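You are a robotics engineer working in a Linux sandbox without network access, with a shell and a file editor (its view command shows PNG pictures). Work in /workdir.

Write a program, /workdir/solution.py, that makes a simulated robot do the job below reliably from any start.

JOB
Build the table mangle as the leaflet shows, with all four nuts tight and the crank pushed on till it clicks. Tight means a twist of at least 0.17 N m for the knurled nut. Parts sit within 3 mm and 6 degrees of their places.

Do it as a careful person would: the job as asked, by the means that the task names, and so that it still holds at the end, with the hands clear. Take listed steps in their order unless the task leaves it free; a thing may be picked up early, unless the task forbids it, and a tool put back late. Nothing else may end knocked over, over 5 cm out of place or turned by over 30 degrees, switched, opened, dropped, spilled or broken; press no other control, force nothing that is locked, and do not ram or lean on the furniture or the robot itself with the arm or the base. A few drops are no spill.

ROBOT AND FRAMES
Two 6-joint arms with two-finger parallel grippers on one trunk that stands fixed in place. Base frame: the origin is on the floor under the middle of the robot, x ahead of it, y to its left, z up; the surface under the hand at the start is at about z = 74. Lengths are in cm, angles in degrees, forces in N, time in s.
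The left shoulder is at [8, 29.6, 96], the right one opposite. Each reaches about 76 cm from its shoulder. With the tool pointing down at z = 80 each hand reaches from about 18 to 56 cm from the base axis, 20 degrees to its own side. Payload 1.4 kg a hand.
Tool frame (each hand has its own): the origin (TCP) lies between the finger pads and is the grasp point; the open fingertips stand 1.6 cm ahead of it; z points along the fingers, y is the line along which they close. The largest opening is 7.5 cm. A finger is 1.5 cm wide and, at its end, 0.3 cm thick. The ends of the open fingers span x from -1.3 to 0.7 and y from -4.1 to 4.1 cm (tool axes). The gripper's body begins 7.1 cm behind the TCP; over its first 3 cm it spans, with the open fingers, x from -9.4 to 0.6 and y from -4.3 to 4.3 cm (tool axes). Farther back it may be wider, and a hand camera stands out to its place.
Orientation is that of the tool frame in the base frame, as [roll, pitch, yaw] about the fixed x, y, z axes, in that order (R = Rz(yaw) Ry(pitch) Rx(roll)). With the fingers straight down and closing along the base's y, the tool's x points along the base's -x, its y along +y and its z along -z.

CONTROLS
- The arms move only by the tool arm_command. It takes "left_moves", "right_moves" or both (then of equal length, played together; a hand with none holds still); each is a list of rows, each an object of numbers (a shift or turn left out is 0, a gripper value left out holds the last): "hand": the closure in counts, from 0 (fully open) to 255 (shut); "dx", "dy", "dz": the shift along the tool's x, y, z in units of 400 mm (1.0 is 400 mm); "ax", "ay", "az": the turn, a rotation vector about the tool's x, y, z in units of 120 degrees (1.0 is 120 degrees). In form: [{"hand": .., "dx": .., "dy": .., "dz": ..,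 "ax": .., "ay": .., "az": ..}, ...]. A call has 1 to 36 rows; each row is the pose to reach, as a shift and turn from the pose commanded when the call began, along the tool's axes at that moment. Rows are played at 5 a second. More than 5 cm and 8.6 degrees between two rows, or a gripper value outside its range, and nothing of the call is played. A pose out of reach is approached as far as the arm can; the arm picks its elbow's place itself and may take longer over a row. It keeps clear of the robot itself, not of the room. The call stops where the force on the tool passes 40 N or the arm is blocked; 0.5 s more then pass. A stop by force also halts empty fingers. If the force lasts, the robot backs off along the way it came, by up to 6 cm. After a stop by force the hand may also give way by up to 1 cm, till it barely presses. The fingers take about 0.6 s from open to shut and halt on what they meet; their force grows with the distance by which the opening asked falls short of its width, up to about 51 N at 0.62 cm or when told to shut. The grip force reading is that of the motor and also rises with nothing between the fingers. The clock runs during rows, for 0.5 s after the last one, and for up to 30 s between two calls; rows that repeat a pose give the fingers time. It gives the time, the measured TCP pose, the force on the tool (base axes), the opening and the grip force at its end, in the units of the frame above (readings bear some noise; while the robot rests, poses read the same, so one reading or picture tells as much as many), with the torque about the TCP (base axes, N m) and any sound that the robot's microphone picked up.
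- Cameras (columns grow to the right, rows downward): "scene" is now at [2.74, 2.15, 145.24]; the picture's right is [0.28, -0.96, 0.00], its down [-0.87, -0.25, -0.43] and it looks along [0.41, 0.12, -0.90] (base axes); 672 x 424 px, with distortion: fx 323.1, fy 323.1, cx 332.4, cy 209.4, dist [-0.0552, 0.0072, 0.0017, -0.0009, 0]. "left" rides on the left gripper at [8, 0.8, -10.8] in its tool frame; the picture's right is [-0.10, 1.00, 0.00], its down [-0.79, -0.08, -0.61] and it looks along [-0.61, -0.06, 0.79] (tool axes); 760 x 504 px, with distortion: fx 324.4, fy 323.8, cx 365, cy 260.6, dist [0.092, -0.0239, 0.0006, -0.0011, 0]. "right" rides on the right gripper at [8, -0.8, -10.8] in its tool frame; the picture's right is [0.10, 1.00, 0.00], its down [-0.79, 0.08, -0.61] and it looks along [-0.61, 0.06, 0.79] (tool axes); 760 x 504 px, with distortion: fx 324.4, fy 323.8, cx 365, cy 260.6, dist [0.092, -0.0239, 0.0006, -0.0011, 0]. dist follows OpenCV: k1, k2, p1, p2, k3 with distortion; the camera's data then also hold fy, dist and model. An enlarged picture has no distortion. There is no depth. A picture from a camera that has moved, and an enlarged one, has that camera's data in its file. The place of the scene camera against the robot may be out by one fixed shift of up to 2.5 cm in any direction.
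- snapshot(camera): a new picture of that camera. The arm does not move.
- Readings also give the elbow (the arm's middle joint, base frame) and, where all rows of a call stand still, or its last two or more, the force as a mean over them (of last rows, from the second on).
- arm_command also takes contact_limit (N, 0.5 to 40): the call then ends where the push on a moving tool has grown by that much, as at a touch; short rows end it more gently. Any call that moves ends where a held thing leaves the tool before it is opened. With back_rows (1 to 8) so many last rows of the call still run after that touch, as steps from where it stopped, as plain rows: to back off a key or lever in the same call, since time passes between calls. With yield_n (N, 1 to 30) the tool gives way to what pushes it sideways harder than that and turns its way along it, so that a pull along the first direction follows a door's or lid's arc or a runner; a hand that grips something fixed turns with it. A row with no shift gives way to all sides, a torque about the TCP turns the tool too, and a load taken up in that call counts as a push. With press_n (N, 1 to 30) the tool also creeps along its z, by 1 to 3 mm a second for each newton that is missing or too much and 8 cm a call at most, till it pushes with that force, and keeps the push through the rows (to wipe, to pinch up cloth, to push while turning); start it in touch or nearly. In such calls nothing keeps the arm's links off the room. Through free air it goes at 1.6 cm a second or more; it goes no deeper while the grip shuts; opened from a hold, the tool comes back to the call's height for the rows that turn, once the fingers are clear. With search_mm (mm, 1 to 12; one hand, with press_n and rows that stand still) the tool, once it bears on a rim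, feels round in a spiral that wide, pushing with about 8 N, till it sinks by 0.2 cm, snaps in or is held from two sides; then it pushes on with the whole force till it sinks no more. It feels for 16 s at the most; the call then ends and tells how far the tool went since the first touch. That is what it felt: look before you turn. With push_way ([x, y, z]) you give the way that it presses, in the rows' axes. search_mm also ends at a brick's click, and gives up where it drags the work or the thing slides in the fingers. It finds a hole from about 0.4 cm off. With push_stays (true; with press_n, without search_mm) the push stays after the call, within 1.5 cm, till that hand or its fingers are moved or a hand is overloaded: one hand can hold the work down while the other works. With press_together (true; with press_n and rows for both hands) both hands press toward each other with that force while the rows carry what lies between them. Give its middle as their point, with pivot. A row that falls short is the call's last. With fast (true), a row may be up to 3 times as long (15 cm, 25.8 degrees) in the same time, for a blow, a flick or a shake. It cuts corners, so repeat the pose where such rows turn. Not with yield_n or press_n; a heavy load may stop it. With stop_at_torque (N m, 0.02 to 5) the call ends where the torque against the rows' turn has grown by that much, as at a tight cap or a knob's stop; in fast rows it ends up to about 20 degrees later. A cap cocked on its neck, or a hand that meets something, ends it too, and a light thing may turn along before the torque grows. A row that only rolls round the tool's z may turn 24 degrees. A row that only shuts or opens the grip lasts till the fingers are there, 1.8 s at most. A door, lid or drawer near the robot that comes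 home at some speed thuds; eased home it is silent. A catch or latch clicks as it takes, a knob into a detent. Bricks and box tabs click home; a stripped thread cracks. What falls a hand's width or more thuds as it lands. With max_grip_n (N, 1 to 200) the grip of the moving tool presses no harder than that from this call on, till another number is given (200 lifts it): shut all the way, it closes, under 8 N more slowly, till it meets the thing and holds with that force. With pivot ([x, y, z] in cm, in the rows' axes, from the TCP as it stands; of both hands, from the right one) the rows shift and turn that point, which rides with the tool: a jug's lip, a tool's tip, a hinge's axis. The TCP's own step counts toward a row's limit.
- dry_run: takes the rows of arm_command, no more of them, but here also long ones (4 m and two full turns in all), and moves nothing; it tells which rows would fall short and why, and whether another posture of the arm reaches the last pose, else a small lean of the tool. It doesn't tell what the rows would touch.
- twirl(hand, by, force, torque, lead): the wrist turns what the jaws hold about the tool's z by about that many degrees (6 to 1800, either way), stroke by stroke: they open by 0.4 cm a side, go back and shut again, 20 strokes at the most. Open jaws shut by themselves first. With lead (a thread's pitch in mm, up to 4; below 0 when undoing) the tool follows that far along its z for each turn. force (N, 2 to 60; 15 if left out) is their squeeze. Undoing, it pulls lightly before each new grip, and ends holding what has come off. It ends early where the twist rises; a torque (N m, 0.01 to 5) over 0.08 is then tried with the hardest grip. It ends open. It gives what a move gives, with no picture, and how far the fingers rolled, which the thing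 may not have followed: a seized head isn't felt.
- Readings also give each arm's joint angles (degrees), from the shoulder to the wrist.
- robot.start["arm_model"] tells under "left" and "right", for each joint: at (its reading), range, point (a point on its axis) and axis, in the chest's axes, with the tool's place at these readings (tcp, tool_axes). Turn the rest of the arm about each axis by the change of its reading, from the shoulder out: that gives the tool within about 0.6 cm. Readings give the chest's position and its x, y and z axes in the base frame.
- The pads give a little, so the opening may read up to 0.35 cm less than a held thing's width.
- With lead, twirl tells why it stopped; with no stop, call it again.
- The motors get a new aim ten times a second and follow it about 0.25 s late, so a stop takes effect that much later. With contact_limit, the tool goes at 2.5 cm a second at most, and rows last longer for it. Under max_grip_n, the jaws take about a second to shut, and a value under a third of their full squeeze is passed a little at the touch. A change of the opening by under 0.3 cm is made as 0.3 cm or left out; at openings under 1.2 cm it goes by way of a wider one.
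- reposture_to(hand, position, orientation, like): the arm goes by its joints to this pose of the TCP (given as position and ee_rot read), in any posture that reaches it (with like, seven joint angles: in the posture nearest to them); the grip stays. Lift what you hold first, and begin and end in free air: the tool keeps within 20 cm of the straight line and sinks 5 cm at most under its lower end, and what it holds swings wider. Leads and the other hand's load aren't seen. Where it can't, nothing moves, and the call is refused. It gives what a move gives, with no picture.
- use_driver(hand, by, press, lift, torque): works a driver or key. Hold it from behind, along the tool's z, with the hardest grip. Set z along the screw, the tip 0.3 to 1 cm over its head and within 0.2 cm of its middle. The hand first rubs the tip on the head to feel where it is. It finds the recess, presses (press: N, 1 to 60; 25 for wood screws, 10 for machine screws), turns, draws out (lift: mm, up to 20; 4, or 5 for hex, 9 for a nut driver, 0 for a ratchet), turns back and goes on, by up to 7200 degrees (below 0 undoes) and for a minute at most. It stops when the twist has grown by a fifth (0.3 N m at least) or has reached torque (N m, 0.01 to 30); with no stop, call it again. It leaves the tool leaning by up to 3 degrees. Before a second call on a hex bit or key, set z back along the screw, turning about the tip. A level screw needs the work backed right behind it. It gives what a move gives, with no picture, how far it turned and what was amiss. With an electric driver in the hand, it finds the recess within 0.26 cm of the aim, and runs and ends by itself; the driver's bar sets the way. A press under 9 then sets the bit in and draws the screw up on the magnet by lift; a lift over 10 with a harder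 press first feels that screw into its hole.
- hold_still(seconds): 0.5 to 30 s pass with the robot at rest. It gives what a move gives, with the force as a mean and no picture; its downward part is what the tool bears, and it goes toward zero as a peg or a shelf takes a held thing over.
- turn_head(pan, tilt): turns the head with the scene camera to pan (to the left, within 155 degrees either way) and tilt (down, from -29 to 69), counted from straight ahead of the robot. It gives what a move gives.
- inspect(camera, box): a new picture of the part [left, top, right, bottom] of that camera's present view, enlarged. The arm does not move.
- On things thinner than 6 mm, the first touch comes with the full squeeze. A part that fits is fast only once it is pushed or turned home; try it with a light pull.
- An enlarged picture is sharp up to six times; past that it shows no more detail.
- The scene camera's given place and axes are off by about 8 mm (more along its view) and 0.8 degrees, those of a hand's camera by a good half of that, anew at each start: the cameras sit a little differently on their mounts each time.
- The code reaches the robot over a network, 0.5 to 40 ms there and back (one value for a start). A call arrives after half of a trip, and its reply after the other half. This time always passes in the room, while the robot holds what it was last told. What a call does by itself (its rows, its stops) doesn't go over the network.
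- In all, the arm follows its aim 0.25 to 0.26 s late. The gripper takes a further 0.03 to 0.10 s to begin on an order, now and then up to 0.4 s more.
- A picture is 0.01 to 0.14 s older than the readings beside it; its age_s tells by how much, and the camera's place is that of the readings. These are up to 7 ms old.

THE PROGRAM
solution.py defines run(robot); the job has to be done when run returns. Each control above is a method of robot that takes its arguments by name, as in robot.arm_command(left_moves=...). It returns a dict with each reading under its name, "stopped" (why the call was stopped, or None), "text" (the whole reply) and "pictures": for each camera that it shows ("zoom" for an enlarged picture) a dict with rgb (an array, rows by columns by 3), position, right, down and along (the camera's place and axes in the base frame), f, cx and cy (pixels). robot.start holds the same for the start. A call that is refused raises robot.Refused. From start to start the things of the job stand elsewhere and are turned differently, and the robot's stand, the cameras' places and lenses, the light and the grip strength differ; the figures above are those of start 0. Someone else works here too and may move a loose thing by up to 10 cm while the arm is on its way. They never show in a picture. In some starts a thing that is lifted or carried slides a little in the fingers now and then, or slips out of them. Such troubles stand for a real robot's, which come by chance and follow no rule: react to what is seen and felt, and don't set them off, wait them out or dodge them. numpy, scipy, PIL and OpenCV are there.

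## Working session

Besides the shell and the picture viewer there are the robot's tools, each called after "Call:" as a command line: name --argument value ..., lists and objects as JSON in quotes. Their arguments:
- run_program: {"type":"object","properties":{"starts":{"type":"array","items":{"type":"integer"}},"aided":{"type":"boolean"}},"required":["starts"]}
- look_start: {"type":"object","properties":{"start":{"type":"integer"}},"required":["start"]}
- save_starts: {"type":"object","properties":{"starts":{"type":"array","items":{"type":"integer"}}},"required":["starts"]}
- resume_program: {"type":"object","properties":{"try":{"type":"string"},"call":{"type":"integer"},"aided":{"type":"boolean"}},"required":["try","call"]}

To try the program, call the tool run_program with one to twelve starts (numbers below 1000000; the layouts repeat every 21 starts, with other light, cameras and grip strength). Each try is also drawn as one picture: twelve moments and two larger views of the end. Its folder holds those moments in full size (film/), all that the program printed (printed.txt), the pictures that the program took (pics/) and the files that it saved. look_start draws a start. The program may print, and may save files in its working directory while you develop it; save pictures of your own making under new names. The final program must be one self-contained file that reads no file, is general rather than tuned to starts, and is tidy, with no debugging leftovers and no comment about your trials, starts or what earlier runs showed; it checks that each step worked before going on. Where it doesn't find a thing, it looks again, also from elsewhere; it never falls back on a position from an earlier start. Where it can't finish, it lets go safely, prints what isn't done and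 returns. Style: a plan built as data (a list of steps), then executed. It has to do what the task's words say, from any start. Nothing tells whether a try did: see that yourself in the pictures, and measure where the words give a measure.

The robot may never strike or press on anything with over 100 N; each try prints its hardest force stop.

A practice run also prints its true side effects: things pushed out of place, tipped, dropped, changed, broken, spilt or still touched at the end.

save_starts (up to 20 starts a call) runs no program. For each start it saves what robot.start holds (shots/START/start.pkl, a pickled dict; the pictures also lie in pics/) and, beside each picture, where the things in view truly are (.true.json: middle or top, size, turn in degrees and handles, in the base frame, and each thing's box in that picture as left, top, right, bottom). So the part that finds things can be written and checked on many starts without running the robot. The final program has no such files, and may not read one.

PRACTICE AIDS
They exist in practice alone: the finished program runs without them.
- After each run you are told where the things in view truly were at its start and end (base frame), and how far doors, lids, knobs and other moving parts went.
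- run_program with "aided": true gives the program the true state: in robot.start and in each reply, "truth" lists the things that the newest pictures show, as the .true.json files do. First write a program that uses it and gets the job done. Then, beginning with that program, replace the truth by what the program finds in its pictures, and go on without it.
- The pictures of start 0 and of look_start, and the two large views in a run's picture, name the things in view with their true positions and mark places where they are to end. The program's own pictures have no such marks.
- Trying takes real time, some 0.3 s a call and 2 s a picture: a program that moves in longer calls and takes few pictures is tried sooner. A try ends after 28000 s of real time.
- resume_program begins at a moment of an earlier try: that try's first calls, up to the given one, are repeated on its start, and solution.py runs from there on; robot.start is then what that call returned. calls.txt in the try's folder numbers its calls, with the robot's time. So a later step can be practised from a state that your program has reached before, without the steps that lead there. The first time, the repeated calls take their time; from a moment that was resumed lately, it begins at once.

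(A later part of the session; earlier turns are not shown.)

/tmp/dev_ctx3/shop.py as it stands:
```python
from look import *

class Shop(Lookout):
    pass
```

```bash
cd /workdir/dev && cat move.py
```

```text
from shop import *
from functools import lru_cache, reduce

# ---------------------------------------------------------------- moving things over the table

GYRATION, FRAME_FRICTION, RUN_UP, DETOUR, PRESS_DEPTH, PRESS_FORCE = 13., 21., 6., 45, 0.45, 6.
FINGERTIP = np.array([0.25, 0, 1.47])
STRIDES = 2 * np.exp(1j * np.radians(np.arange(0, 360, 15)))
LANE, BERTH = Shape([box(-16.5, 16.5, -10.5, 10.5, 0, 8)]), Shape([box(-9, 9, -6.2, 6.2, 0, 8)])
FOOTPRINT = np.vstack([line_of(a, b, 1.6)[1:] for loop in [rounded(14.95, 7.43, 2)[::3]] for a, b in zip(loop, np.roll(loop, 1, 0))] +
                      [[(x, y) for x in (-13.3, -11.7, 11.7, 13.3) for y in (-9.4, 9.4)]]) @ (1, 1j)
HOLDS = np.array([x + 1j * y for x in (CHEEK, -CHEEK) for y in (2.4, -2.4, BOARD_PEG, -BOARD_PEG)])
HOLD_OF_GRIP = np.abs((FRAME.grips[:, :2, 3] @ (1, 1j))[:, None] - HOLDS).argmin(1)
BIT_OF_GRIP = [np.sum(HOLD_OF_GRIP[:g] == hold) for g, hold in enumerate(HOLD_OF_GRIP)]
BACK_OF_HAND = np.array([[-7.5, 0, -9.5], [7.5, 0, -11.8], [-4.4, 0, -14], [-4.4, 0, -21]])
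CROSS = [(0, 0), (1, 0), (-1, 0), (0, 1), (0, -1)]
PLAYS = {RAIL: (0.06, 0.06, 0.04), BOARD: (0.06, 0.06, 0.04), DRIVE_ROLLER: (0.4, 0.06, 0.06), TOP_ROLLER: (0.4, 0.06, 0.06)}
MOVABLE = {RAIL: 1.5, PAN: 2.5, BOARD: 3., CRANK: 4., WOOD: 1., BRASS: 1., SPRING: 1., NUT: 1.}


def dragged(middle, facing, hold, step):
    """The frame after a short drag by one of its points. Places and directions on the table are complex numbers."""
    lever = facing * hold
    turn = np.exp(1j * (step * lever.conj()).imag / (GYRATION ** 2 + np.abs(lever) ** 2))
    return middle + step + lever * (1 - turn), facing * turn


def drag_force(lever, step):
    """The force that makes the frame follow such a drag, as a share of its friction."""
    spin_rate = (step * lever.conj()).imag / (GYRATION ** 2 + np.abs(lever) ** 2)
    slide = step - 1j * spin_rate * lever
    return slide / np.hypot(np.abs(slide), GYRATION * spin_rate)


def plane_points(spots):
    return np.stack([spots.real, spots.imag], -1)


def frame_pose(middle, facing):
    return on_table([middle.real, middle.imag, np.angle(facing, deg=True)])


def discomfort(middle, facing):
    """How badly a place of the frame suits the work of the left arm on it."""
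    out = middle - foot('left')[:2] @ (1, 1j)
    studs = np.abs(out[..., None] + facing[..., None] * HOLDS[[0, 1, 4, 5]])
    skew = np.abs((facing * out.conj()).real) / np.abs(out)
    return ((np.maximum(0, studs - 40) / 6) ** 2 + (np.maximum(0, 26 - studs) / 3) ** 2).sum(-1) + (np.maximum(0, np.abs(out) - 37) / 3) ** 2 + (skew / 0.45) ** 2


def suits_crank(middle, facing):
    """Whether the crank's end of the frame points where the left arm can work on it."""
    angle = np.angle(facing / (middle - foot('left')[:2] @ (1, 1j)), deg=True)
    return (np.abs(angle + 100) < 20) | (np.abs(angle - 130) < 25)


@lru_cache(None)
def frame_grip_table(side):
    """For each hold, distance and heading of the frame, the grips that an arm can take, as bits."""
    distance, angle = np.meshgrid(np.arange(90.), np.radians(np.arange(0, 360, 5)), indexing='ij')
    F = np.tile(np.eye(4), distance.shape + (1, 1))
    F[..., :3, :3], F[..., 0, 3], F[..., 1:3, 3] = spin(2, angle), foot(side)[0] + distance, (foot(side)[1], TABLE)
    table = np.zeros((len(HOLDS),) + distance.shape, np.int64)
    for g, hold in enumerate(HOLD_OF_GRIP):
        table[hold] |= (solve_joints(side, F @ FRAME.grips[g])[1] > 9) << BIT_OF_GRIP[g]
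    return table


def frame_grips_at(middle, facing, hold):
    """The grips, as bits, that the arms can take on a hold of the frame."""
    bits = 0
    for side in SIDES:
        out = middle - foot(side)[:2] @ (1, 1j)
        angle = np.round(np.angle(facing / out, deg=True) / 5).astype(int) % 72
        bits = bits << 30 | frame_grip_table(side)[hold, np.minimum(89, np.round(np.abs(out)).astype(int)), angle]
    return bits


def roomy_grips(relief, middle, facing):
    """The grips, as bits, with which a hand keeps clear of a relief. The second axis of the places counts the holds."""
    bits = np.zeros(middle.shape, np.int64)
    for hold, bit, points in zip(HOLD_OF_GRIP, BIT_OF_GRIP, apply(FRAME.grips, BACK_OF_HAND)):
        spots = middle[:, hold, :, None] + facing[:, hold, :, None] * (points[:, :2] @ (1, 1j))
        bits[:, hold] |= (relief.under(plane_points(spots), 3.) < TABLE + points[:, 2] - 2.5).all(-1) << bit
    return bits << 30 | bits


def fingertip_poses(points, directions, rng):
    """Tool poses with the shut fingertips at some points and along some directions, rolled at random."""
    z = unit(directions)
    x = unit(np.cross(z, rng.normal(size=z.shape)))
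    T = np.tile(np.eye(4), (len(z), 1, 1))
    T[:, :3, :3] = np.stack([x, np.cross(z, x), z], -1)
    T[:, :3, 3] = points - T[:, :3, :3] @ FINGERTIP
    return T


class Drag:
    """A straight pull on a hold of the frame, with the places that the frame passes."""

    def __init__(self, middle, facing, hold, way, count):
        self.hold, self.way, self.step, self.places = hold, way, STRIDES[way], [(middle, facing)]
        for _ in range(count):
            self.places.append(dragged(*self.places[-1], HOLDS[hold], self.step))
        self.poses = np.array([frame_pose(*place) for place in self.places])


class Mover(Shop):
    """Drags the frame, and whatever else is out of reach, to where the hands can work."""

    friction = FRAME_FRICTION

    def side_view(self, *things):
        """Pictures (one or none) of the frame and some things from the scene camera, its pose fitted to the frame."""
        frame = self.frame
        view = self.scene_view(np.vstack([apply(t.T, t.shape.corners) for t in (frame, *things)]), 1.5, 0.)
        score, known = 0., self.frame_in_scene
        if np.less(gap(known, frame.T), (1.5, 3)).all():
            score, T, _ = best_fit([view], frame.shape, [known], stiffness(0.5, 0.6), 0.1, self.cover(frame), fine=0.05)
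        if score < 0.45:
            starts = [on_table(level(frame.T)) @ shift(a, b) for a in (-0.7, 0, 0.7) for b in (-0.7, 0, 0.7)]
            score, T, _ = best_fit([view], frame.shape, starts, stiffness(0.8, 1.), 0.3, self.cover(frame), 3, 0.05)
        trace('side', score, untwist(inv(frame.T) @ T) * UNITS)  #DEV
        if score < 0.3:
            return []
        self.frame_in_scene, view.T = T, frame.T @ inv(T) @ view.T
        return [view]

    def see_frame(self, views, spread, side=(), arm=None, without=None):
        """Brings the frame's pose up to date as a hand's camera sees it. Returns how well the pictures bear it out.

        The large parts on the frame count as well, and so do the arm's fingers and their load, which a side view shows."""
        frame, bundle, centre = self.frame, Bundle(), shift(*self.frame.shape.centre)
        hold = stiffness((spread, spread, 0.1 + spread / 3), (0.2 + spread, 0.2 + spread, 0.2 + 2 * spread), centre)
        anchor = shift(*frame.centre[:2], TABLE) @ turn_z(level(frame.T)[2]) if spread > 0.2 else frame.T
        body = bundle.add(0, anchor, hold, frame.shape, self.cover(frame))
        bundle.places[body] = frame.T
        for thing in self.things:
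            if thing.place is not None and thing.kind in PLAYS and thing is not without:
                bundle.add(body, thing.place, stiffness(PLAYS[thing.kind], 0.25), thing.shape, self.cover(thing))
        for view in views:
            bundle.carry(view, 0)
        for view in side:
            bundle.carry(view, bundle.add(body, np.eye(4), stiffness(0.15, 0.3, centre)))
        if arm:
            things = [(t.shape, t.T, 0.05) for t in self.things if t in self.assembly or t is arm.held]
            fingers_body = bundle.add(0, views[0].tool, stiffness(0.08, 0.3), hand(arm.opening)[0], things, side)
            if arm.held:
                slide = 0.06 if arm.held.kind is SPRING else 0.25
                held = bundle.add(fingers_body, between_pads(arm.in_hand, arm.grip), self.hold_of(arm, slide, 20 * slide), arm.held.shape, self.cover(arm.held))
                bundle.places[held] = arm.in_hand
        bundle.watch(160)
        first, sights, fits = bundle.places, bundle.sights, []
        for reach in (spread, 3 * spread):
            bundle.sights = sights
            for start in [anchor @ shift(a * reach, b * reach) for a, b in CROSS] if reach > 0.2 else [frame.T]:
                bundle.arrange(first[:body] + [start] + first[body + 1:])
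                bundle.fit(np.geomspace(max(0.2, 1.5 * reach), 0.12, 3))
                fits.append((bundle.merit(0.04), bundle.places))
            bundle.arrange(max(fits, key=lambda f: f[0])[1])
            bundle.watch(500)
            bundle.fit((0.1, 0.07))
            T, of_frame = bundle.pose(body), [body in (k, tie[0]) for k, tie in enumerate(bundle.ties)]
            score = bundle.share(0.04, [s for s in bundle.sights if of_frame[s[0]] == (s[2] in views)])
            if score > 0.45:
                break
        trace('frame', score, untwist(inv(frame.T) @ T) * UNITS, 'merits', np.array([f[0] for f in fits]), view=views[0], items=[(s[1], bundle.pose(s[0])) for s in bundle.sights if s[2] is views[0]])  #DEV
        for view in side: trace('sided', view=view, items=[(s[1], bundle.pose(s[0])) for s in bundle.sights if s[2] is view])  #DEV
        if score > 0.25:
            self.set_frame(T)
            if arm and arm.held:
                arm.held.T = bundle.pose(held)
                arm.in_hand = inv(views[0].tool) @ arm.held.T
        return score

    def chart(self, things, margin):
        """For each cell of the table, as bits, which of some things lie within a margin; the last bit is for all else."""
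        cells = np.stack(np.meshgrid(*map(np.arange, CELLS), indexing='ij'), -1) * CELL + CORNER
        fixed = [(t.shape, t.T) for t in self.things if t not in things + self.assembly]
        chart = ((Relief(fixed).under(cells, margin) > TABLE + 0.1) | (inset(self.outline, cells) < margin - 1)) << len(things)
        for bit, thing in enumerate(things):
            heights = np.zeros(CELLS, np.float32)
            stamp(heights, thing.shape, thing.T)
            chart |= (cv2.dilate(heights, disc(margin / CELL)) > 0) << bit
        return chart

    def frame_ways(self, banned, fixed, thrift):
        """The best series of drags for the frame, and the things that lie in its way.

        Some first drags are banned, some things are fixed, and a gain of less than thrift is not worth a drag."""
        things = [t for t in self.of_kind(*MOVABLE) if t not in fixed + self.assembly]
        prices, hard, soft = [MOVABLE[t.kind] for t in things], self.chart(things, 0.3), self.chart(things, 1.4)
        rollers = [t for t in self.of_kind(*ROLLERS) if t.place is None]
        berths = Relief([(BERTH, on_table(level(t.T))) for t in rollers]).heights > TABLE + 1
        tall = Relief([(t.shape, t.T) for t in self.of_kind(LEAFLET)])

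        def met(chart, middle, facing):
            return reduce(np.bitwise_or, (chart[cell_of(plane_points(middle + facing * point))] for point in FOOTPRINT))

        def price(bits):
            return sum(p * (bits >> bit & 1) for bit, p in enumerate(prices))

        def drawback(middle, facing):
            return discomfort(middle, facing) + (6 * met(berths, middle, facing) if rollers else 20 * ~suits_crank(middle, facing))

        middle, facing = (self.frame.T[:2, [3, 0]].T @ (1, 1j))[:, None]
        hold = np.arange(len(HOLDS))[:, None]
        best, close = (drawback(middle, facing)[0] - thrift, [], 0), met(soft, middle, facing) & ~(1 << len(things))
        costs, struck, ways = np.zeros(1), np.zeros(1, int), [[]]
        for depth in range(6):
            m, f, cost, bits = (a[:, None, None] + np.zeros((len(HOLDS), len(STRIDES)), a.dtype) for a in (middle, facing, costs, struck))
            grips, layers = frame_grips_at(m, f, hold) & roomy_grips(tall, m, f), []
            cost += np.where(np.abs(HOLDS.imag) > 5, 0.5, 0.6 if rollers else np.inf)[:, None]
            for k in banned * (depth == 0):
                cost[0][k] = np.inf
            for _ in range(11):
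                m, f = dragged(m, f, HOLDS[hold], STRIDES)
                grips = grips & frame_grips_at(m, f, hold) & roomy_grips(tall, m, f)
                effort = 0.15 * np.maximum(0, -(STRIDES / (f * HOLDS[hold].real)).real * CHEEK / 2)
                effort += np.maximum(0, np.abs(drag_force(f * HOLDS[hold], STRIDES)) - 0.8) * (0.3 if rollers else 1.5)
                live = np.nonzero((grips > 0) & np.isfinite(cost))
                touched, near = met(hard, m[live], f[live]), met(soft, m[live], f[live])
                bits, cost, before = bits.copy(), np.full(cost.shape, np.inf), cost[live]
                bits[live] |= touched | near & ~close
                cost[live] = np.where(touched >> len(things), np.inf, before + 0.04 + effort[live] + 0.6 * (near >> len(things)) + 0.2 * (near & close > 0))
                layers.append((m, f, cost, bits))
            m, f, cost, bits = map(np.array, zip(*layers))
            live = np.nonzero(np.isfinite(cost))
            m, f, cost, bits = m[live], f[live], cost[live], bits[live]
            total = cost + price(bits) + drawback(m, f)
            cells = np.c_[m.real / 3, m.imag / 3, np.angle(f) * 6].round()[np.argsort(total)]
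            chosen = np.argsort(total)[np.sort(np.unique(cells, axis=0, return_index=True)[1])[:300]]
            if not len(chosen):
                break
            ways = [ways[b] + [(middle[b], facing[b], h, d, n + 1)] for n, b, h, d in np.transpose(live)[chosen]]
            middle, facing, costs, struck = m[chosen], f[chosen], cost[chosen], bits[chosen]
            best = min(best, (total[chosen[0]], ways[0], struck[0]), key=lambda b: b[0])
        trace('ways', best[0], len(best[1]))  #DEV
        return [Drag(*drag) for drag in best[1]], [t for bit, t in enumerate(things) if best[2] >> bit & 1]

    def grip_for(self, drag):
        """The arm and the number of the grip that suit a drag best, or None."""
        options, around, loaded, whole = [], self.relief(*self.assembly), self.relief(self.frame), self.relief()
        for arm in self.arms:
            for g in np.nonzero(HOLD_OF_GRIP == drag.hold)[0]:
                tools, opening = drag.poses @ FRAME.grips[g], FRAME.widths[g] + FRAME.spare
                q, room = arm.joints(np.concatenate([tools[[0, -1]] @ shift(z=-RUN_UP), tools]))
                if room.min() > 3 and not arm.shuns(tools[0]) and arm.free(q[0], whole, opening, shy=False):
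                    if arm.free(q, around, opening, 0.4, shy=False).all() and arm.free(q[2], loaded, opening, shy=False):
                        options.append((FRAME.costs[g] + 0.3 * max(0, 15 - room.min()), arm, g))
        return min(options, key=lambda o: o[0])[1:] if options else None

    def drag_frame(self, drag, arm, g):
        """Grips the frame and pulls it along. Returns whether it has followed."""
        frame, grip, width = self.frame, FRAME.grips[g], FRAME.widths[g]
        arm.shunned.append(frame.T @ grip)
        self.go(arm, frame.T @ grip @ shift(z=-RUN_UP), width + FRAME.spare)
        self.follow_frame(arm, 0.8)
        arm.reach(frame.T @ grip @ shift(z=-3))
        self.follow_frame(arm, 0.2)
        arrived = arm.feel(frame.T @ grip)
        if arrived:
            arm.close()
        trace('frame grip', arm.side, g, arm['width'], untwist(inv(frame.T @ grip) @ arm.T) * UNITS, np.array(arm['wrist_force']))  #DEV
        if arrived and abs(arm['width'] + 0.1 - width) < 0.5:
            arm.shunned.pop()
            start, held, lift = frame.T @ inv(drag.poses[0]), inv(frame.T) @ arm.T, 3.
            for middle, facing in drag.places + drag.places[-1:]:
                T, force = start @ frame_pose(middle, facing), self.friction * drag_force(facing * HOLDS[drag.hold], drag.step)
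                stopped = arm.push(T @ held, np.array([force.real, force.imag, lift]))
                lift = np.clip(lift + 0.4 * (arm['wrist_force'][2] + 2), 0, 10)
                trace('drag', force.real, force.imag, np.array(arm['wrist_force']), np.array(arm['torque']), arm['width'], (arm.T - T @ held)[:3, 3], rvec(arm.T @ inv(T @ held)) * 57.3, *frame_truth(self, T))  #DEV
                lag = ((T @ held - arm.T)[:2, 3] @ (1, 1j) / drag.step).real * abs(drag.step)
                self.friction = np.clip(self.friction + 1.5 * lag, 14, 33)
                if stopped or gap(arm.T, T @ held)[0] > 3 or arm['width'] < width - 0.7:
                    break
            for _ in range(2):
                arm.push(arm.T, 0 * UP)
            self.set_frame(on_table(level(arm.T @ inv(held))))
        else:
            arm.commanded = arm.measured
        arm.open(width + FRAME.spare)
        arm.withdraw(arm.aim @ shift(z=-RUN_UP))
        arm.settle()
        self.follow_frame(arm, 1.5)
        trace('dragged', level(frame.T) - level(drag.poses[-1]), *frame_truth(self, frame.T))  #DEV
        return gap(frame.T @ grip, drag.poses[-1] @ grip)[0] < 0.6 * gap(*drag.poses[[0, -1]] @ grip)[0]

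    def follow_frame(self, arm, spread):
        if self.see_frame([arm.look()], spread) < 0.3:
            raise Astray('the frame is not where it was')
        self.set_frame(on_table(level(self.frame.T)) if spread > 1 else self.frame.T)

    def detours(self, thing):
        """For the shifts of a thing on a grid of centimetres, the length of the way on to where it lies free and handy."""
        slides = table_grid(1., (-DETOUR, -DETOUR), (DETOUR + 1, DETOUR + 1)) - (0, 0, TABLE)
        moved = slides[:, :, None] + apply(thing.T, thing.kind.skin[::1 + len(thing.kind.skin) // 100])
        passable, roomy = ((self.relief(thing, trunk=trunk).under(moved, margin) < moved[..., 2] + 0.3).all(-1)
                           for trunk, margin in ((False, 0.4), (True, 2.5)))
        distance = np.min([np.linalg.norm((slides + thing.centre - foot(side))[..., :2], axis=-1) for side in SIDES], 0)
        lengths = np.where(roomy & (inset(self.outline, moved).min(-1) > 2), 6 * np.maximum(0, np.abs(distance - 37) - 5), 300.)
        for _ in range(2 * DETOUR):
            lengths = np.where(passable, np.minimum(lengths, cv2.erode(lengths, disc(1)) + 1), 300.)
        return lengths

    def nudge_ways(self, thing):
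        """Free straight slides of a thing, those first after which it is best to be gripped."""
        around, points, ways = self.relief(thing), apply(thing.T, thing.kind.skin), []
        detours, others = self.detours(thing), self.relief(thing, trunk=False)
        for direction in section(circle(1, n=24), 2, 0):
            for length in range(1, 15):
                moved = points + length * direction
                if (others.under(moved, min(0.7, 0.1 * length)) > moved[:, 2] + 0.3).any() or inset(self.outline, moved).min() < min(0, length - 6):
                    break
                if length in (4, 8, 14):
                    cost = self.taking_cost(thing, shift(*length * direction) @ thing.T, around)
                    detour = detours[tuple(np.round(DETOUR + length * direction[:2]).astype(int))]
                    ways.append((cost + min(detour, 20) / 4 if np.isfinite(cost) else 14 + detour / 4, length * direction))
        return [way for _, way in sorted(ways, key=lambda w: w[0])]

    def hook_for(self, thing, slide, n=40000):
        """The cost, the arm and the tool's pose with which the shut fingertips best slide a thing some way.

        They get behind it, or else they press on it."""
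        u, options, direction = self.rng.uniform, [], unit(slide)
        alone, around = Relief([(thing.shape, thing.T)], False), self.relief(thing)
        across, rim, ends = np.cross(UP, direction), apply(thing.T, thing.kind.skin), hand(0)[1][hand(0)[1][:, 2] > -3]

        def overlap(points):
            return (alone.under(points, 0.1) - points[..., 2]).clip(0)

        tips = rim[self.rng.integers(len(rim), size=n)] - direction * u(0, 4.5, (n, 1))
        tips[:, 2] = around.under(tips, 0.6) + u(0.35, 1.4, n)
        for arm in self.arms:
            lean = np.radians(u(0, 68, n))
            swing = np.radians(heading(thing.centre - foot(arm.side))) + u(-1, 1, n) * np.interp(lean, (0.4, 0.9), (np.pi, 0.4))
            T = fingertip_poses(tips, np.c_[np.sin(lean) * np.cos(swing), np.sin(lean) * np.sin(swing), -np.cos(lean)], self.rng)
            T = T[arm.joints(T)[1] > 2][:3000]
            depth = overlap(apply(T, ends)).max(1, initial=0)
            T[:, 2, 3] += (depth - PRESS_DEPTH).clip(0)
            q, room = arm.joints(np.array([raised(T, 0.3 + PRESS_DEPTH), raised(T, 3), *(shift(*slide * share) @ T for share in (0, 0.5, 1.2))]))
            ok = np.nonzero(room.min(0) > 1.8)[0]
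            ok = ok[arm.free(q[0, ok], self.relief(), 0, 0.1, shy=False)]
            ok = ok[arm.free(q[2:, ok], around, 0, 0.1, shy=False).all(0)]
            T, pressing, points = T[ok], depth[ok] > 0, apply(T[ok], ends)
            stray = np.where(pressing, 0.35, 0.6)[:, None, None]
            bites = np.array([overlap(points + (5 * stray - 1) * direction + side * stray * across) for side in (-1, 1)])
            offset = np.abs(((points - rim.mean(0)) @ across * bites).sum((0, 2))) / (bites.sum((0, 2)) + 1e-9)
            cost = (5 * offset / thing.shape.radius + 0.5 / (bites.max(2).min(0) + 1e-9) + 2 * (1 + T[:, 2, 2]) + pressing +
                    0.1 * np.maximum(0, 10 - room[:, ok].min(0)) + 2 * arm.shuns(T))
            options += [(c, arm, U, p) for c, U, p in zip(cost, T, pressing) if c < 9]
        return min(options, key=lambda o: o[0], default=(np.inf, None, None, False))

    def nudge(self, thing):
        """Slides a thing that cannot be gripped to a better place with the shut fingertips."""
        options = []
        for rank, slide in enumerate(self.nudge_ways(thing)):
            cost, arm, T, pressing = self.hook_for(thing, slide)
            options += [(cost + 0.2 * rank, arm, T, pressing, slide)] if arm else []
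            if len(options) == 5:
                break
        if not options:
            return self.make_room(thing)
        cost, arm, T, pressing, slide = min(options, key=lambda o: o[0])
        trace('nudge', thing.kind.name, cost, arm.side, slide, T[:3, 3] - thing.centre, T[:3, 2], pressing)  #DEV
        hook = inv(thing.T) @ T
        arm.shunned.append(T)
        self.go(arm, raised(T, 3), 0.)
        self.confirm(arm, thing)
        T = pose(T, apply(thing.T, hook[:3, 3]))
        T = next(U for U in (shift(*unit(slide) * k) @ T for k in np.arange(0, 3, 0.1)) if arm.joints(raised(U, 2))[1] > 1)
        arm.sag = np.zeros(6)
        arm.reach(raised(T, 1.5))
        if arm.feel(T) and not pressing:
            arm.feel(shift(*slide * 1.15) @ raised(T, 0.1 - min(0.7, apply(T, FINGERTIP)[2] - self.ground(T[:3, 3])[2] - 0.35)), limit=25.)
        elif pressing:
            any(arm.push(shift(*slide * share) @ T, -PRESS_FORCE * UP) for share in np.linspace(0, 1.15, 4))
        trace('nudged', (arm.T - T)[:3, 3], np.array(arm['wrist_force']))  #DEV
        thing.T, arm.commanded = shift(*(arm.T - T)[:2, 3] * 0.85) @ thing.T, arm.measured
        arm.withdraw(raised(arm.T, 5))
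        self.lose(thing, arm)

    def make_room(self, thing):
        """Sets aside a loose thing that keeps the hands from another. If there is none, the other is looked for afresh."""
        gaps = {t: t.shape.distance(apply(inv(t.T) @ thing.T, thing.kind.skin)).min()
                for t in self.of_kind(*MOVABLE) if t is not thing and t.place is None}
        for other in sorted(gaps, key=gaps.get):
            if gaps[other] < 2.5 or gaps[other] < 15 and np.isfinite(self.taking_cost(thing, thing.T, self.relief(thing, other))):
                if np.isfinite(self.taking_cost(other, other.T, self.relief(other))):
                    return self.clear_away(other, [(BERTH, on_table(level(thing.T)) @ turn) for turn in (STRAIGHT, ACROSS)])
        self.ghosts.append(thing)
        self.lose(thing)
        raise NoGrip(f'the {thing.kind.name} is out of reach')

    def taking_cost(self, thing, T, relief):
        """What the best grip on a thing would cost if it lay at some pose."""
        station = Station(thing.kind, T, self.arms, relief)
        for k in range(len(self.arms)):
            station.check(k)
        return station.taking().min()

    def fetch(self, things, goals):
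        """Like bring, but a thing that no hand can take is nudged."""
        for thing in self.of_kind(*MOVABLE):
            thing.T = raised(thing.T, max(0, TABLE - apply(thing.T, thing.shape.corners)[:, 2].min()))
        try:
            return self.bring(things, goals)
        except NoGrip:
            stuck = [t for t in things if t in self.things and not np.isfinite(self.taking_cost(t, t.T, self.relief(t)))]
            if stuck:
                self.nudge(stuck[self.rng.integers(len(stuck))])
            raise

    def clear_away(self, thing, keep_off):
        """Sets a thing down somewhere off some shapes."""
        relief = self.relief(thing)
        stops = [Station(thing.kind, T, self.arms, relief, cost=c) for c, T in self.free_poses(thing, keep_off)]
        if not stops:
            raise NoGrip(f'there is no room to set the {thing.kind.name} aside')
        arm, _, T = self.fetch([thing], stops)
        self.put(arm, T)

    def place_frame(self):
        """Clears the way and drags the frame till it stands where the arms can work on it."""
        banned, fixed, count, thrift = [], [], len(self.things), 0.3
        for _ in range(40):
            if len(self.things) < count:
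                self.take_stock(PARTS)
            count = len(self.things)
            drags, things = self.frame_ways(banned, fixed, thrift)
            trace('way', [(int(d.hold), int(np.angle(d.step, deg=True)), 2 * len(d.poses) - 2) for d in drags], [t.kind.name for t in things])  #DEV
            if not drags:
                return
            drag, choice = drags[0], self.grip_for(drags[0])
            if things:
                thing = min(things, key=lambda t: t.shape.radius)
                try:
                    self.clear_away(thing, [(LANE, T) for drag in drags for T in drag.poses[::-2]])
                except NoGrip:
                    fixed.append(thing)
            elif choice and self.drag_frame(drag, *choice):
                banned, thrift = [], thrift + 0.15
            else:
                thrift += 0.5 * bool(choice)
                banned.append((drag.hold, drag.way if sum(hold == drag.hold for hold, _ in banned) < 2 else slice(None)))
```

```bash
cd /workdir/dev && cat shop.py
```

```text
from look import *

# ---------------------------------------------------------------- taking and putting

UP = np.array([0., 0, 1])
BETWEEN_PADS = line_of(np.array([0, 0, -0.3]), np.array([0, 0, 1.3]), 0.2)
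REGRIP_COST, TIPPED_COST, SHUNNED_COST, BLIND_COST = 6., 1.5, 4., 4.


def lean_of(T):
    """How far tools lean forward about their closing line."""
    return np.degrees(np.arctan2(-T[..., 2, 0], -T[..., 2, 2]))


def off_table(T):
    """Tools turned back into the leans that keep the hand off the table."""
    excess = lean_of(T) - np.clip(lean_of(T), -30, 50)
    out = np.array(T)
    out[..., :3, :3] = T[..., :3, :3] @ spin(1, np.radians(excess))
    return out, np.abs(excess)


def over(T, height):
    """Poses of the tool above some grips, in the plane of the pads."""
    out = np.array(T)
    out[..., :3, 3] += unit(UP - T[..., 2, 1, None] * T[..., :3, 1]) * height
    return out


def least_score(kind):
    """How well a close picture has to bear out a thing of some kind."""
    return 0.2 if kind is SPRING else 0.28


def between_pads(in_hand, grip):
    """The nearest pose in the hand that the pads allow: that of the grip but for a slide and a swing."""
    return twist(untwist(in_hand @ grip) * (1, 0, 1, 0, 1, 0)) @ inv(grip)


class Station:
    """A pose of a part, and what each turn and grip costs each arm there; infinite where it cannot be used.

    A loose part is lifted from there, any other goes through some motions."""

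    def __init__(self, kind, T, arms, relief, motions=None, spare=None, cost=0.):
        loose = motions is None
        self.kind, self.T, self.arms, self.relief, self.way = kind, T, arms, relief, UP if loose else unit(motions[1, :3, 3])
        self.openings = np.minimum(FULL_OPENING, kind.widths + (spare or kind.spare))
        tools = T @ kind.turns[:, None] @ kind.grips
        tools, self.tipped = off_table(tools) if loose else (tools, np.zeros(tools.shape[:2]))
        roll, lean = np.abs(tools[..., 2, 1]), np.abs(lean_of(tools))
        self.usable = (self.tipped < (20 if kind.small else 3)) & (roll < 0.55) & (lean < 51)
        tools = tools[self.usable]
        self.paths = np.array([over(tools, height) for height in (0, 1.5, 3.5, 6)]) if loose else motions[:, None] @ tools
        self.paths[..., 2, 3] += self.tipped[self.usable] / 50
        base = (cost + kind.costs / 2 + (lean / 25) ** 2 + 8 * roll + TIPPED_COST * (self.tipped > 3))[self.usable]
        self.costs, self.checked = np.full((len(arms),) + roll.shape, np.inf), [False] * len(arms)
        for costs, arm in zip(self.costs, arms):
            room = arm.joints(self.paths[[0, *range(3, len(self.paths))]])[1].min(0, initial=99)
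            cramped = (0.25 if loose else 0.7) * np.maximum(0, 12 - room)
            costs[self.usable] = np.where(room > 2.5, base + cramped + SHUNNED_COST * arm.shuns(self.paths[0]), np.inf)

    def check(self, k):
        """Rules out the grips with which an arm would touch something, or its camera would look the wrong way."""
        arm, costs = self.arms[k], self.costs[k][self.usable]
        openings = np.broadcast_to(self.openings, self.usable.shape)[self.usable]
        for opening in np.unique(openings):
            index = np.nonzero(np.isfinite(costs) & (openings == opening))[0]
            q = arm.joints(self.paths[:, index])[0]
            for margin, cost in ((0., np.inf), (0.15, 0.8), (0.4, 0.3)):
                costs[index[~arm.free(q, self.relief, opening, margin, shy=False).all(0)]] += cost
        cameras = self.paths[-1] @ arm.mount
        eyes = cameras[:, :3, 3]
        costs += BLIND_COST * ROBOT_BODY.blocks(apply(self.T, self.kind.shape.centre) + 0 * eyes, eyes, 0.5)
        if self.kind.small:
            sights = np.linspace(self.paths[-2, :, :3, 3] - UP, (self.paths[-2] @ arm.mount)[:, :3, 3], 16, axis=1)
            costs += BLIND_COST / 2 * ~self.relief.clear(sights[:, 2:], 0.5, 0)
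        costs[cameras[:, :3, 2] @ self.way > 0.1] = np.inf
        self.costs[k][self.usable], self.checked[k] = costs, True

    def taking(self):
        return np.where(self.tipped > 3, np.inf, self.costs)


def cheapest(stations, extra=0.):
    """The station, and the numbers of the arm, the turn and the grip, that cost least."""
    while True:
        station = min(stations, key=lambda s: (s.costs + extra).min())
        k, turn, g = np.unravel_index(np.argmin(station.costs + extra), station.costs.shape)
        if not np.isfinite((station.costs + extra)[k, turn, g]):
            raise NoGrip(f'no pose of the hand suits the {station.kind.name}')
        if station.checked[k]:
            return station, k, turn, g
        station.check(k)


def cheapest_legs(start, stops, goals):
    """Carries (arm's number, grip, from, to) from the start to one of the goals, by way of at most four stops."""
    while True:
        layers, totals = [[start]], []
        lying, back = np.zeros(1), []
        for _ in range(5 if stops else 1):
            held = lying[:, None, None] + np.array([s.taking().min(1) for s in layers[-1]])
            done = held.min(0) + np.array([s.costs.min(1) for s in goals])
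            totals.append((done.min(), len(layers), np.unravel_index(np.argmin(done), done.shape)))
            back.append(held.argmin(0))
            if stops:
                put = (held.min(0) + np.array([s.costs.min(1) for s in stops])).reshape(len(stops), -1)
                lying = put.min(1) + REGRIP_COST
                back.append(np.array(np.unravel_index(put.argmin(1), held.shape[1:])).T)
                layers.append(stops)
        total, count, (index, k, g) = min(totals, key=lambda t: t[0])
        if not np.isfinite(total):
            return None, total
        legs, end = [], goals[index]
        for n in reversed(range(count)):
            index = back[2 * n][k, g]
            legs.insert(0, (k, g, layers[n][index], end))
            if n:
                end, (k, g) = stops[index], back[2 * n - 1][index]
        unchecked = [(s, k) for k, _, *ends in legs for s in ends if not s.checked[k]]
        if not unchecked:
            return legs, total
        unchecked[0][0].check(unchecked[0][1])


class Shop(Lookout):
    """Takes things up and puts them down."""

    def pictured(self, arm, thing, spare):
        return arm.look(apply(thing.T, thing.shape.corners), spare)

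    def refine(self, thing, views, spread):
        """Brings the pose of a thing that lies still up to date."""
        steps = line_of(-spread, spread, min(0.7, spread / 2))
        hold = stiffness((spread, spread, 0.2), (1.2, 1.2, 8 * spread + 1), pose(thing.T[:3, :3].T, thing.shape.centre))
        starts = [shift(a, b) @ thing.T for a in steps for b in steps] if spread > 0.3 else [thing.T]
        score, T, _ = best_fit(views, thing.shape, starts, hold, np.clip(spread / 3, 0.1, 0.35), self.cover(thing), 4, 0.04, thing.T)
        trace('refine', thing.kind.name, score, T[:3, 3] - thing.T[:3, 3], gap(T, thing.T)[1], view=views[0], items=[(thing.shape, T)])  #DEV
        thing.T = slid_toward(views[0], thing.shape, T, thing.centre, 1 + 5 * spread) if thing.kind is SPRING else T
        return score

    def lose(self, thing, arm=None):
        """Strikes a thing off the map, and looks for it from where an arm stands."""
        self.things.remove(thing)
        self.seen &= np.linalg.norm((self.grid - thing.centre)[..., :2], axis=-1) > 14 + thing.shape.radius
        self.last_place, self.dropped = thing.centre, thing.kind.small and self.in_frame(thing)
        if arm and thing.kind.small:
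            arm.open(FULL_OPENING)
            self.take_in(self.scan(arm.look(), self.ground(thing.centre), arm.tint, detail=13),
                         lambda point: self.scan(arm.look(point[None], 3.5), point, arm.tint), 35)

    def miss(self, thing, arm):
        """Gives up a thing that a close picture does not show where the map has it."""
        self.ghosts.append(thing)
        self.lose(thing, arm)
        raise Trouble(f'the {thing.kind.name} is no longer where it was')

    def rival(self, scan, thing):
        """The small part that a scan shows best near a thing, or None."""
        found = self.identify(scan, thing.kind.paint, thing.centre, 1., 4)
        for point in scan.blobs(thing.kind.paint):
            if 0.8 < np.linalg.norm((point - thing.centre)[:2]) < 3.5 and not (found and found.score > 0.5):
                found = max(found, self.identify(scan, thing.kind.paint, point, 1., 4), key=lambda t: t.score if t else 0)
        return found

    def confirm(self, arm, thing):
        """Looks closely at a loose thing. Raises Trouble if it does not lie as the map had it."""
        kind, before = thing.kind, thing.T
        view = self.pictured(arm, thing, 2.5)
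        scan = self.scan(view, thing.centre, arm.tint, thing, detail=28 if kind.small else 18)
        edges = self.refine(thing, [view], 0.8 if kind.small else 1.)
        if edges < 0.4 and not kind.small:
            near, thing.T = (edges, thing.T), before
            edges, thing.T = max(near, (self.refine(thing, [view], 3.5) - 0.05, thing.T), key=lambda fit: fit[0])
        thing.score, shown = edges, 1.
        if kind in LONG:
            thing.T = thing.T @ shift(slid_lengthwise([arm.look()], thing.shape, thing.T, self.cover(thing)))
        if not self.in_frame(thing):
            thing.score, shown = scan.agreement(kind, thing.T, 0.04 if kind.small else 0.07)
            thing.score = max(thing.score, edges - 0.12) if kind in (SPRING, CRANK) else thing.score
            found = self.rival(scan, thing) if kind.small and shown > 0.5 else None
            if found and found.kind is NUT and collar_misread(view, found.T):
                found.score -= 0.15
            trace('confirm', kind.name, thing.score, shown, *([found.kind.name, found.score, likeness(kind, found.T, thing.T)] if found else []))  #DEV
            if found and found.score > max(0.25, thing.score + 0.03):
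                if kind is WOOD and found.T[:3, 2] @ before[:3, 2] < -0.5:
                    found.T = WOOD.turned_over(found.T)
                T = found.kind.nearest(found.T, before)
                if found.kind is not kind or gap(T, before)[1] > 14:
                    self.things[self.things.index(thing)] = found
                    raise Trouble(f'the {kind.name} lies otherwise than it seemed')
                thing.score, thing.T = found.score, T
                self.refine(thing, [view], 0.2)
        if shown < 0.2:
            thing.T = before
        elif thing.score < least_score(kind):
            thing.T = before
            self.miss(thing, arm)
        elif likeness(kind, thing.T, before) > (2 if kind.small else 2.5):
            raise Trouble(f'the {kind.name} has been moved')
        elif shown > 0.8 and (kind is WOOD and seat_misread(view, thing.T) or kind is NUT and collar_misread(view, thing.T)):
            thing.T = kind.turned_over(thing.T)
            raise Trouble(f'the {kind.name} lies the other way round')

    def check_grip(self, arm):
        """Raises Trouble if the held thing has left the fingers."""
        if arm['width'] < arm.width - 0.6:
            thing, arm.held = arm.held, None
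            thing.T = arm.T @ arm.in_hand
            self.lose(thing, arm)
            raise Trouble(f'the {thing.kind.name} has slipped out of the fingers')

    def take(self, arm, thing, grip, width):
        """Grips a thing after looking at it again, and lifts it."""
        kind = thing.kind
        arm.shunned.append(thing.T @ grip)
        self.go(arm, over(thing.T @ grip, 6), width + kind.spare)
        self.confirm(arm, thing)
        arm.reach(over(thing.T @ grip, 2.2))
        before, view = thing.T, self.pictured(arm, thing, 0.8)
        if len(in_sight(view, thing.shape, thing.T)[0]) > 40 and self.refine(thing, [view], 0.15) < least_score(kind):
            thing.T = before
            if self.refine(thing, [view], 0.7) < least_score(kind) + 0.1:
                thing.T = before
                arm.withdraw(over(arm.aim, 4))
                self.miss(thing, arm)
            arm.reach(over(thing.T @ grip, 2.2))
        if not arm.feel(thing.T @ grip) or gap(arm.T, thing.T @ grip)[0] > 0.6:
            arm.commanded = arm.measured
            arm.withdraw(over(arm.aim, 6))
            raise Trouble(f'the fingers met something on their way round the {kind.name}')
        arm.close()
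        trace('gripped', kind.name, arm['width'], arm['finger_force'], untwist(inv(thing.T @ grip) @ arm.T) * UNITS)  #DEV
        if abs(arm['width'] + 0.1 - width) > 0.4:
            arm.open(width + kind.spare)
            arm.withdraw(over(arm.aim, 6))
            raise Trouble(f'the fingers did not close on the {kind.name}')
        arm.shunned.pop()
        arm.held, arm.grip, arm.width, arm.in_hand = thing, grip, arm['width'], between_pads(inv(arm.T) @ thing.T, grip)
        arm.destination = arm.T
        arm.withdraw(over(arm.aim, 4))
        self.check_grip(arm)

    def hold_of(self, arm, slide, swing):
        """What is known of a held thing's pose: the pads fix it but for a slide and a swing between them."""
        return stiffness((slide, 0.04, slide), (0.6, swing, 0.6), inv(arm.in_hand))

    def see_held(self, arm, views, slide):
        """Measures how a thing lies in the fingers. Returns whether it was made out."""
        thing, T = arm.held, views[0].tool
        steps = np.arange(-1, 2) if slide > 0.2 else [0]
        swings = np.arange(-2, 3) * 6 * slide if slide > (0.6 if thing.kind is SPRING else 0.2) else [0]
        swings = np.arange(-48, 49, 12) if thing.kind is NUT and slide > 1 else swings
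        in_hand = between_pads(arm.in_hand, arm.grip) if slide > 0.2 else arm.in_hand
        starts = [T @ shift(a * slide, 0, b * slide) @ turn_y(c) @ in_hand for a in steps for b in steps for c in swings]
        hold = self.hold_of(arm, slide, 0.3 if thing.kind is SPRING else 20 * slide)
        score, U, _ = best_fit(views, thing.shape, starts, hold, max(0.06, slide / 3), self.cover(thing), 5, 0.035, T @ in_hand)
        trace('held', thing.kind.name, score, untwist(inv(T) @ U @ arm.grip) * UNITS, view=views[-1], items=[(thing.shape, U), (self.frame.shape, self.frame.T)])  #DEV
        if score < (0.45 if slide < 0.2 else 0.38 if slide < 1 else 0.25) + 0.12 * (thing.kind is NUT):
            return False
        if thing.kind.small and thing.shape.distance(apply(inv(U) @ T, BETWEEN_PADS)).min() > 0.3:
            return False
        if thing.kind is SPRING:
            U = slid_toward(views[0], thing.shape, U, apply(T @ arm.in_hand, thing.shape.centre), 2.5)
        thing.T, arm.in_hand = U, inv(T) @ U
        return True

    def put(self, arm, T):
        """Sets the held thing down at a pose on the table."""
        thing = arm.held
        for height in (4, 0):
            goals = [off_table(U)[0] for U in (T @ inv(arm.in_hand), *between(T @ inv(arm.in_hand), T @ arm.grip, 9., 5.))]
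            goals = [raised(U, height + TABLE + 0.03 - apply(U @ arm.in_hand, thing.shape.corners)[:, 2].min()) for U in goals]
            goal = next((U for U in goals if arm.joints(U)[1] > 1), goals[-1])
            if height:
                self.go(arm, goal)
                self.check_grip(arm)
                thing.T = arm.T @ arm.in_hand
                views = [self.pictured(arm, thing, 2.)]
                any(self.see_held(arm, views, slide) for slide in (0.4, 1.2))
        arm.feel(goal)
        thing.T, arm.held = T, None
        arm.open(arm.width + thing.kind.spare)
        arm.withdraw(over(arm.aim, 6))

    def put_down(self, arm):
        """Sets the held thing down on the nearest bare spot that suits the grip."""
        thing, relief = arm.held, self.relief()
        thing.T = arm.T @ arm.in_hand
        others = np.full((2, 1, len(thing.kind.grips)), np.inf)
        others[self.arms.index(arm), :, np.argmin(np.abs(thing.kind.grips - arm.grip).sum((1, 2)))] = 0
        stop, _, turn, _ = cheapest([Station(thing.kind, T, self.arms, relief, cost=c) for c, T in self.free_poses(thing)], others)
        self.put(arm, stop.T @ thing.kind.turns[turn])

    def free_poses(self, thing, keep_off=(), count=420):
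        """Poses in which a thing could be set down on bare table within reach, each with a cost."""
        kind, relief = thing.kind, Relief([(t.shape, t.T) for t in self.things if t is not thing] + list(keep_off))
        spots = self.grid[inset(self.outline, self.grid) > 3][::2]
        left, right = (np.interp(np.linalg.norm((spots - foot(side))[:, :2], axis=-1), (19, 25, 45, 56), (0, 1, 1, 0))
                       for side in SIDES)
        spots, ease = spots[left + right > 0], (left + right + 6 * left * right)[left + right > 0]
        lying = [turn_z(yaw) @ rest for rest in kind.stands for yaw in kind.yaws(rest, 30)]
        poses = []
        for R in lying:
            points = spots[:, None] + apply(R, kind.skin[::1 + len(kind.skin) // 90]) * (1, 1, 0)
            room = sum((relief.under(points, margin) < TABLE + 0.05).all(1) for margin in (1.4, 3., 5.))
            weight = ease * room ** 2 * (inset(self.outline, points).min(1) > 1.5)
            for k in np.argsort(self.rng.exponential(size=len(spots)) / (weight + 1e-9))[:min(60, count // len(lying))]:
                if weight[k]:
                    poses.append((0.4 * (3 - room[k]) + np.linalg.norm(spots[k] - thing.centre) / 80, shift(*spots[k]) @ R))
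        return poses

    def legs_for(self, things, goals):
        """The thing that is best got to one of some stations, and its carries."""
        starts = [Station(t.kind, t.T, self.arms, self.relief(t)) for t in things]
        ways = [cheapest_legs(start, [], goals) for start in starts]
        for k, (thing, start) in enumerate(zip(things, starts)):
            if min(cost for _, cost in ways) > REGRIP_COST + 1 and np.isfinite(start.taking()).any():
                stops = [Station(thing.kind, T, self.arms, start.relief, cost=c) for c, T in self.free_poses(thing)]
                ways[k] = cheapest_legs(start, stops, goals)
        k = int(np.argmin([cost for _, cost in ways]))
        if ways[k][0] is None:
            raise NoGrip(f'no grip is to be had on the {things[0].kind.name}')
        return things[k], starts[k], *ways[k]

    def bring(self, things, goals):
        """Gets one of some things into a hand with a grip that suits one of some stations, regripping if need be.

        Returns the arm, the station and the pose that the thing is to have there."""
        kind = things[0].kind
        for _ in range(7):
            thing, start, legs, cost = self.legs_for(things, goals)
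            k, g, _, end = legs[0]
            arm, grip, width = self.arms[k], kind.grips[g], kind.widths[g]
            thing.T = thing.T @ kind.turns[np.argmin(start.taking()[k, :, g])]
            T = end.T @ kind.turns[np.argmin(end.costs[k, :, g])]
            trace('legs', kind.name, len(legs), cost, arm.side, 'leans', lean_of(thing.T @ grip), lean_of(T @ grip), thing.centre, T[:3, 3])  #DEV
            self.take(arm, thing, grip, width)
            arm.destination = T @ grip
            if len(legs) == 1:
                return arm, end, T
            self.put(arm, T)
            things = [thing]
        raise Trouble(f'the {kind.name} does not come to lie as it should')
```

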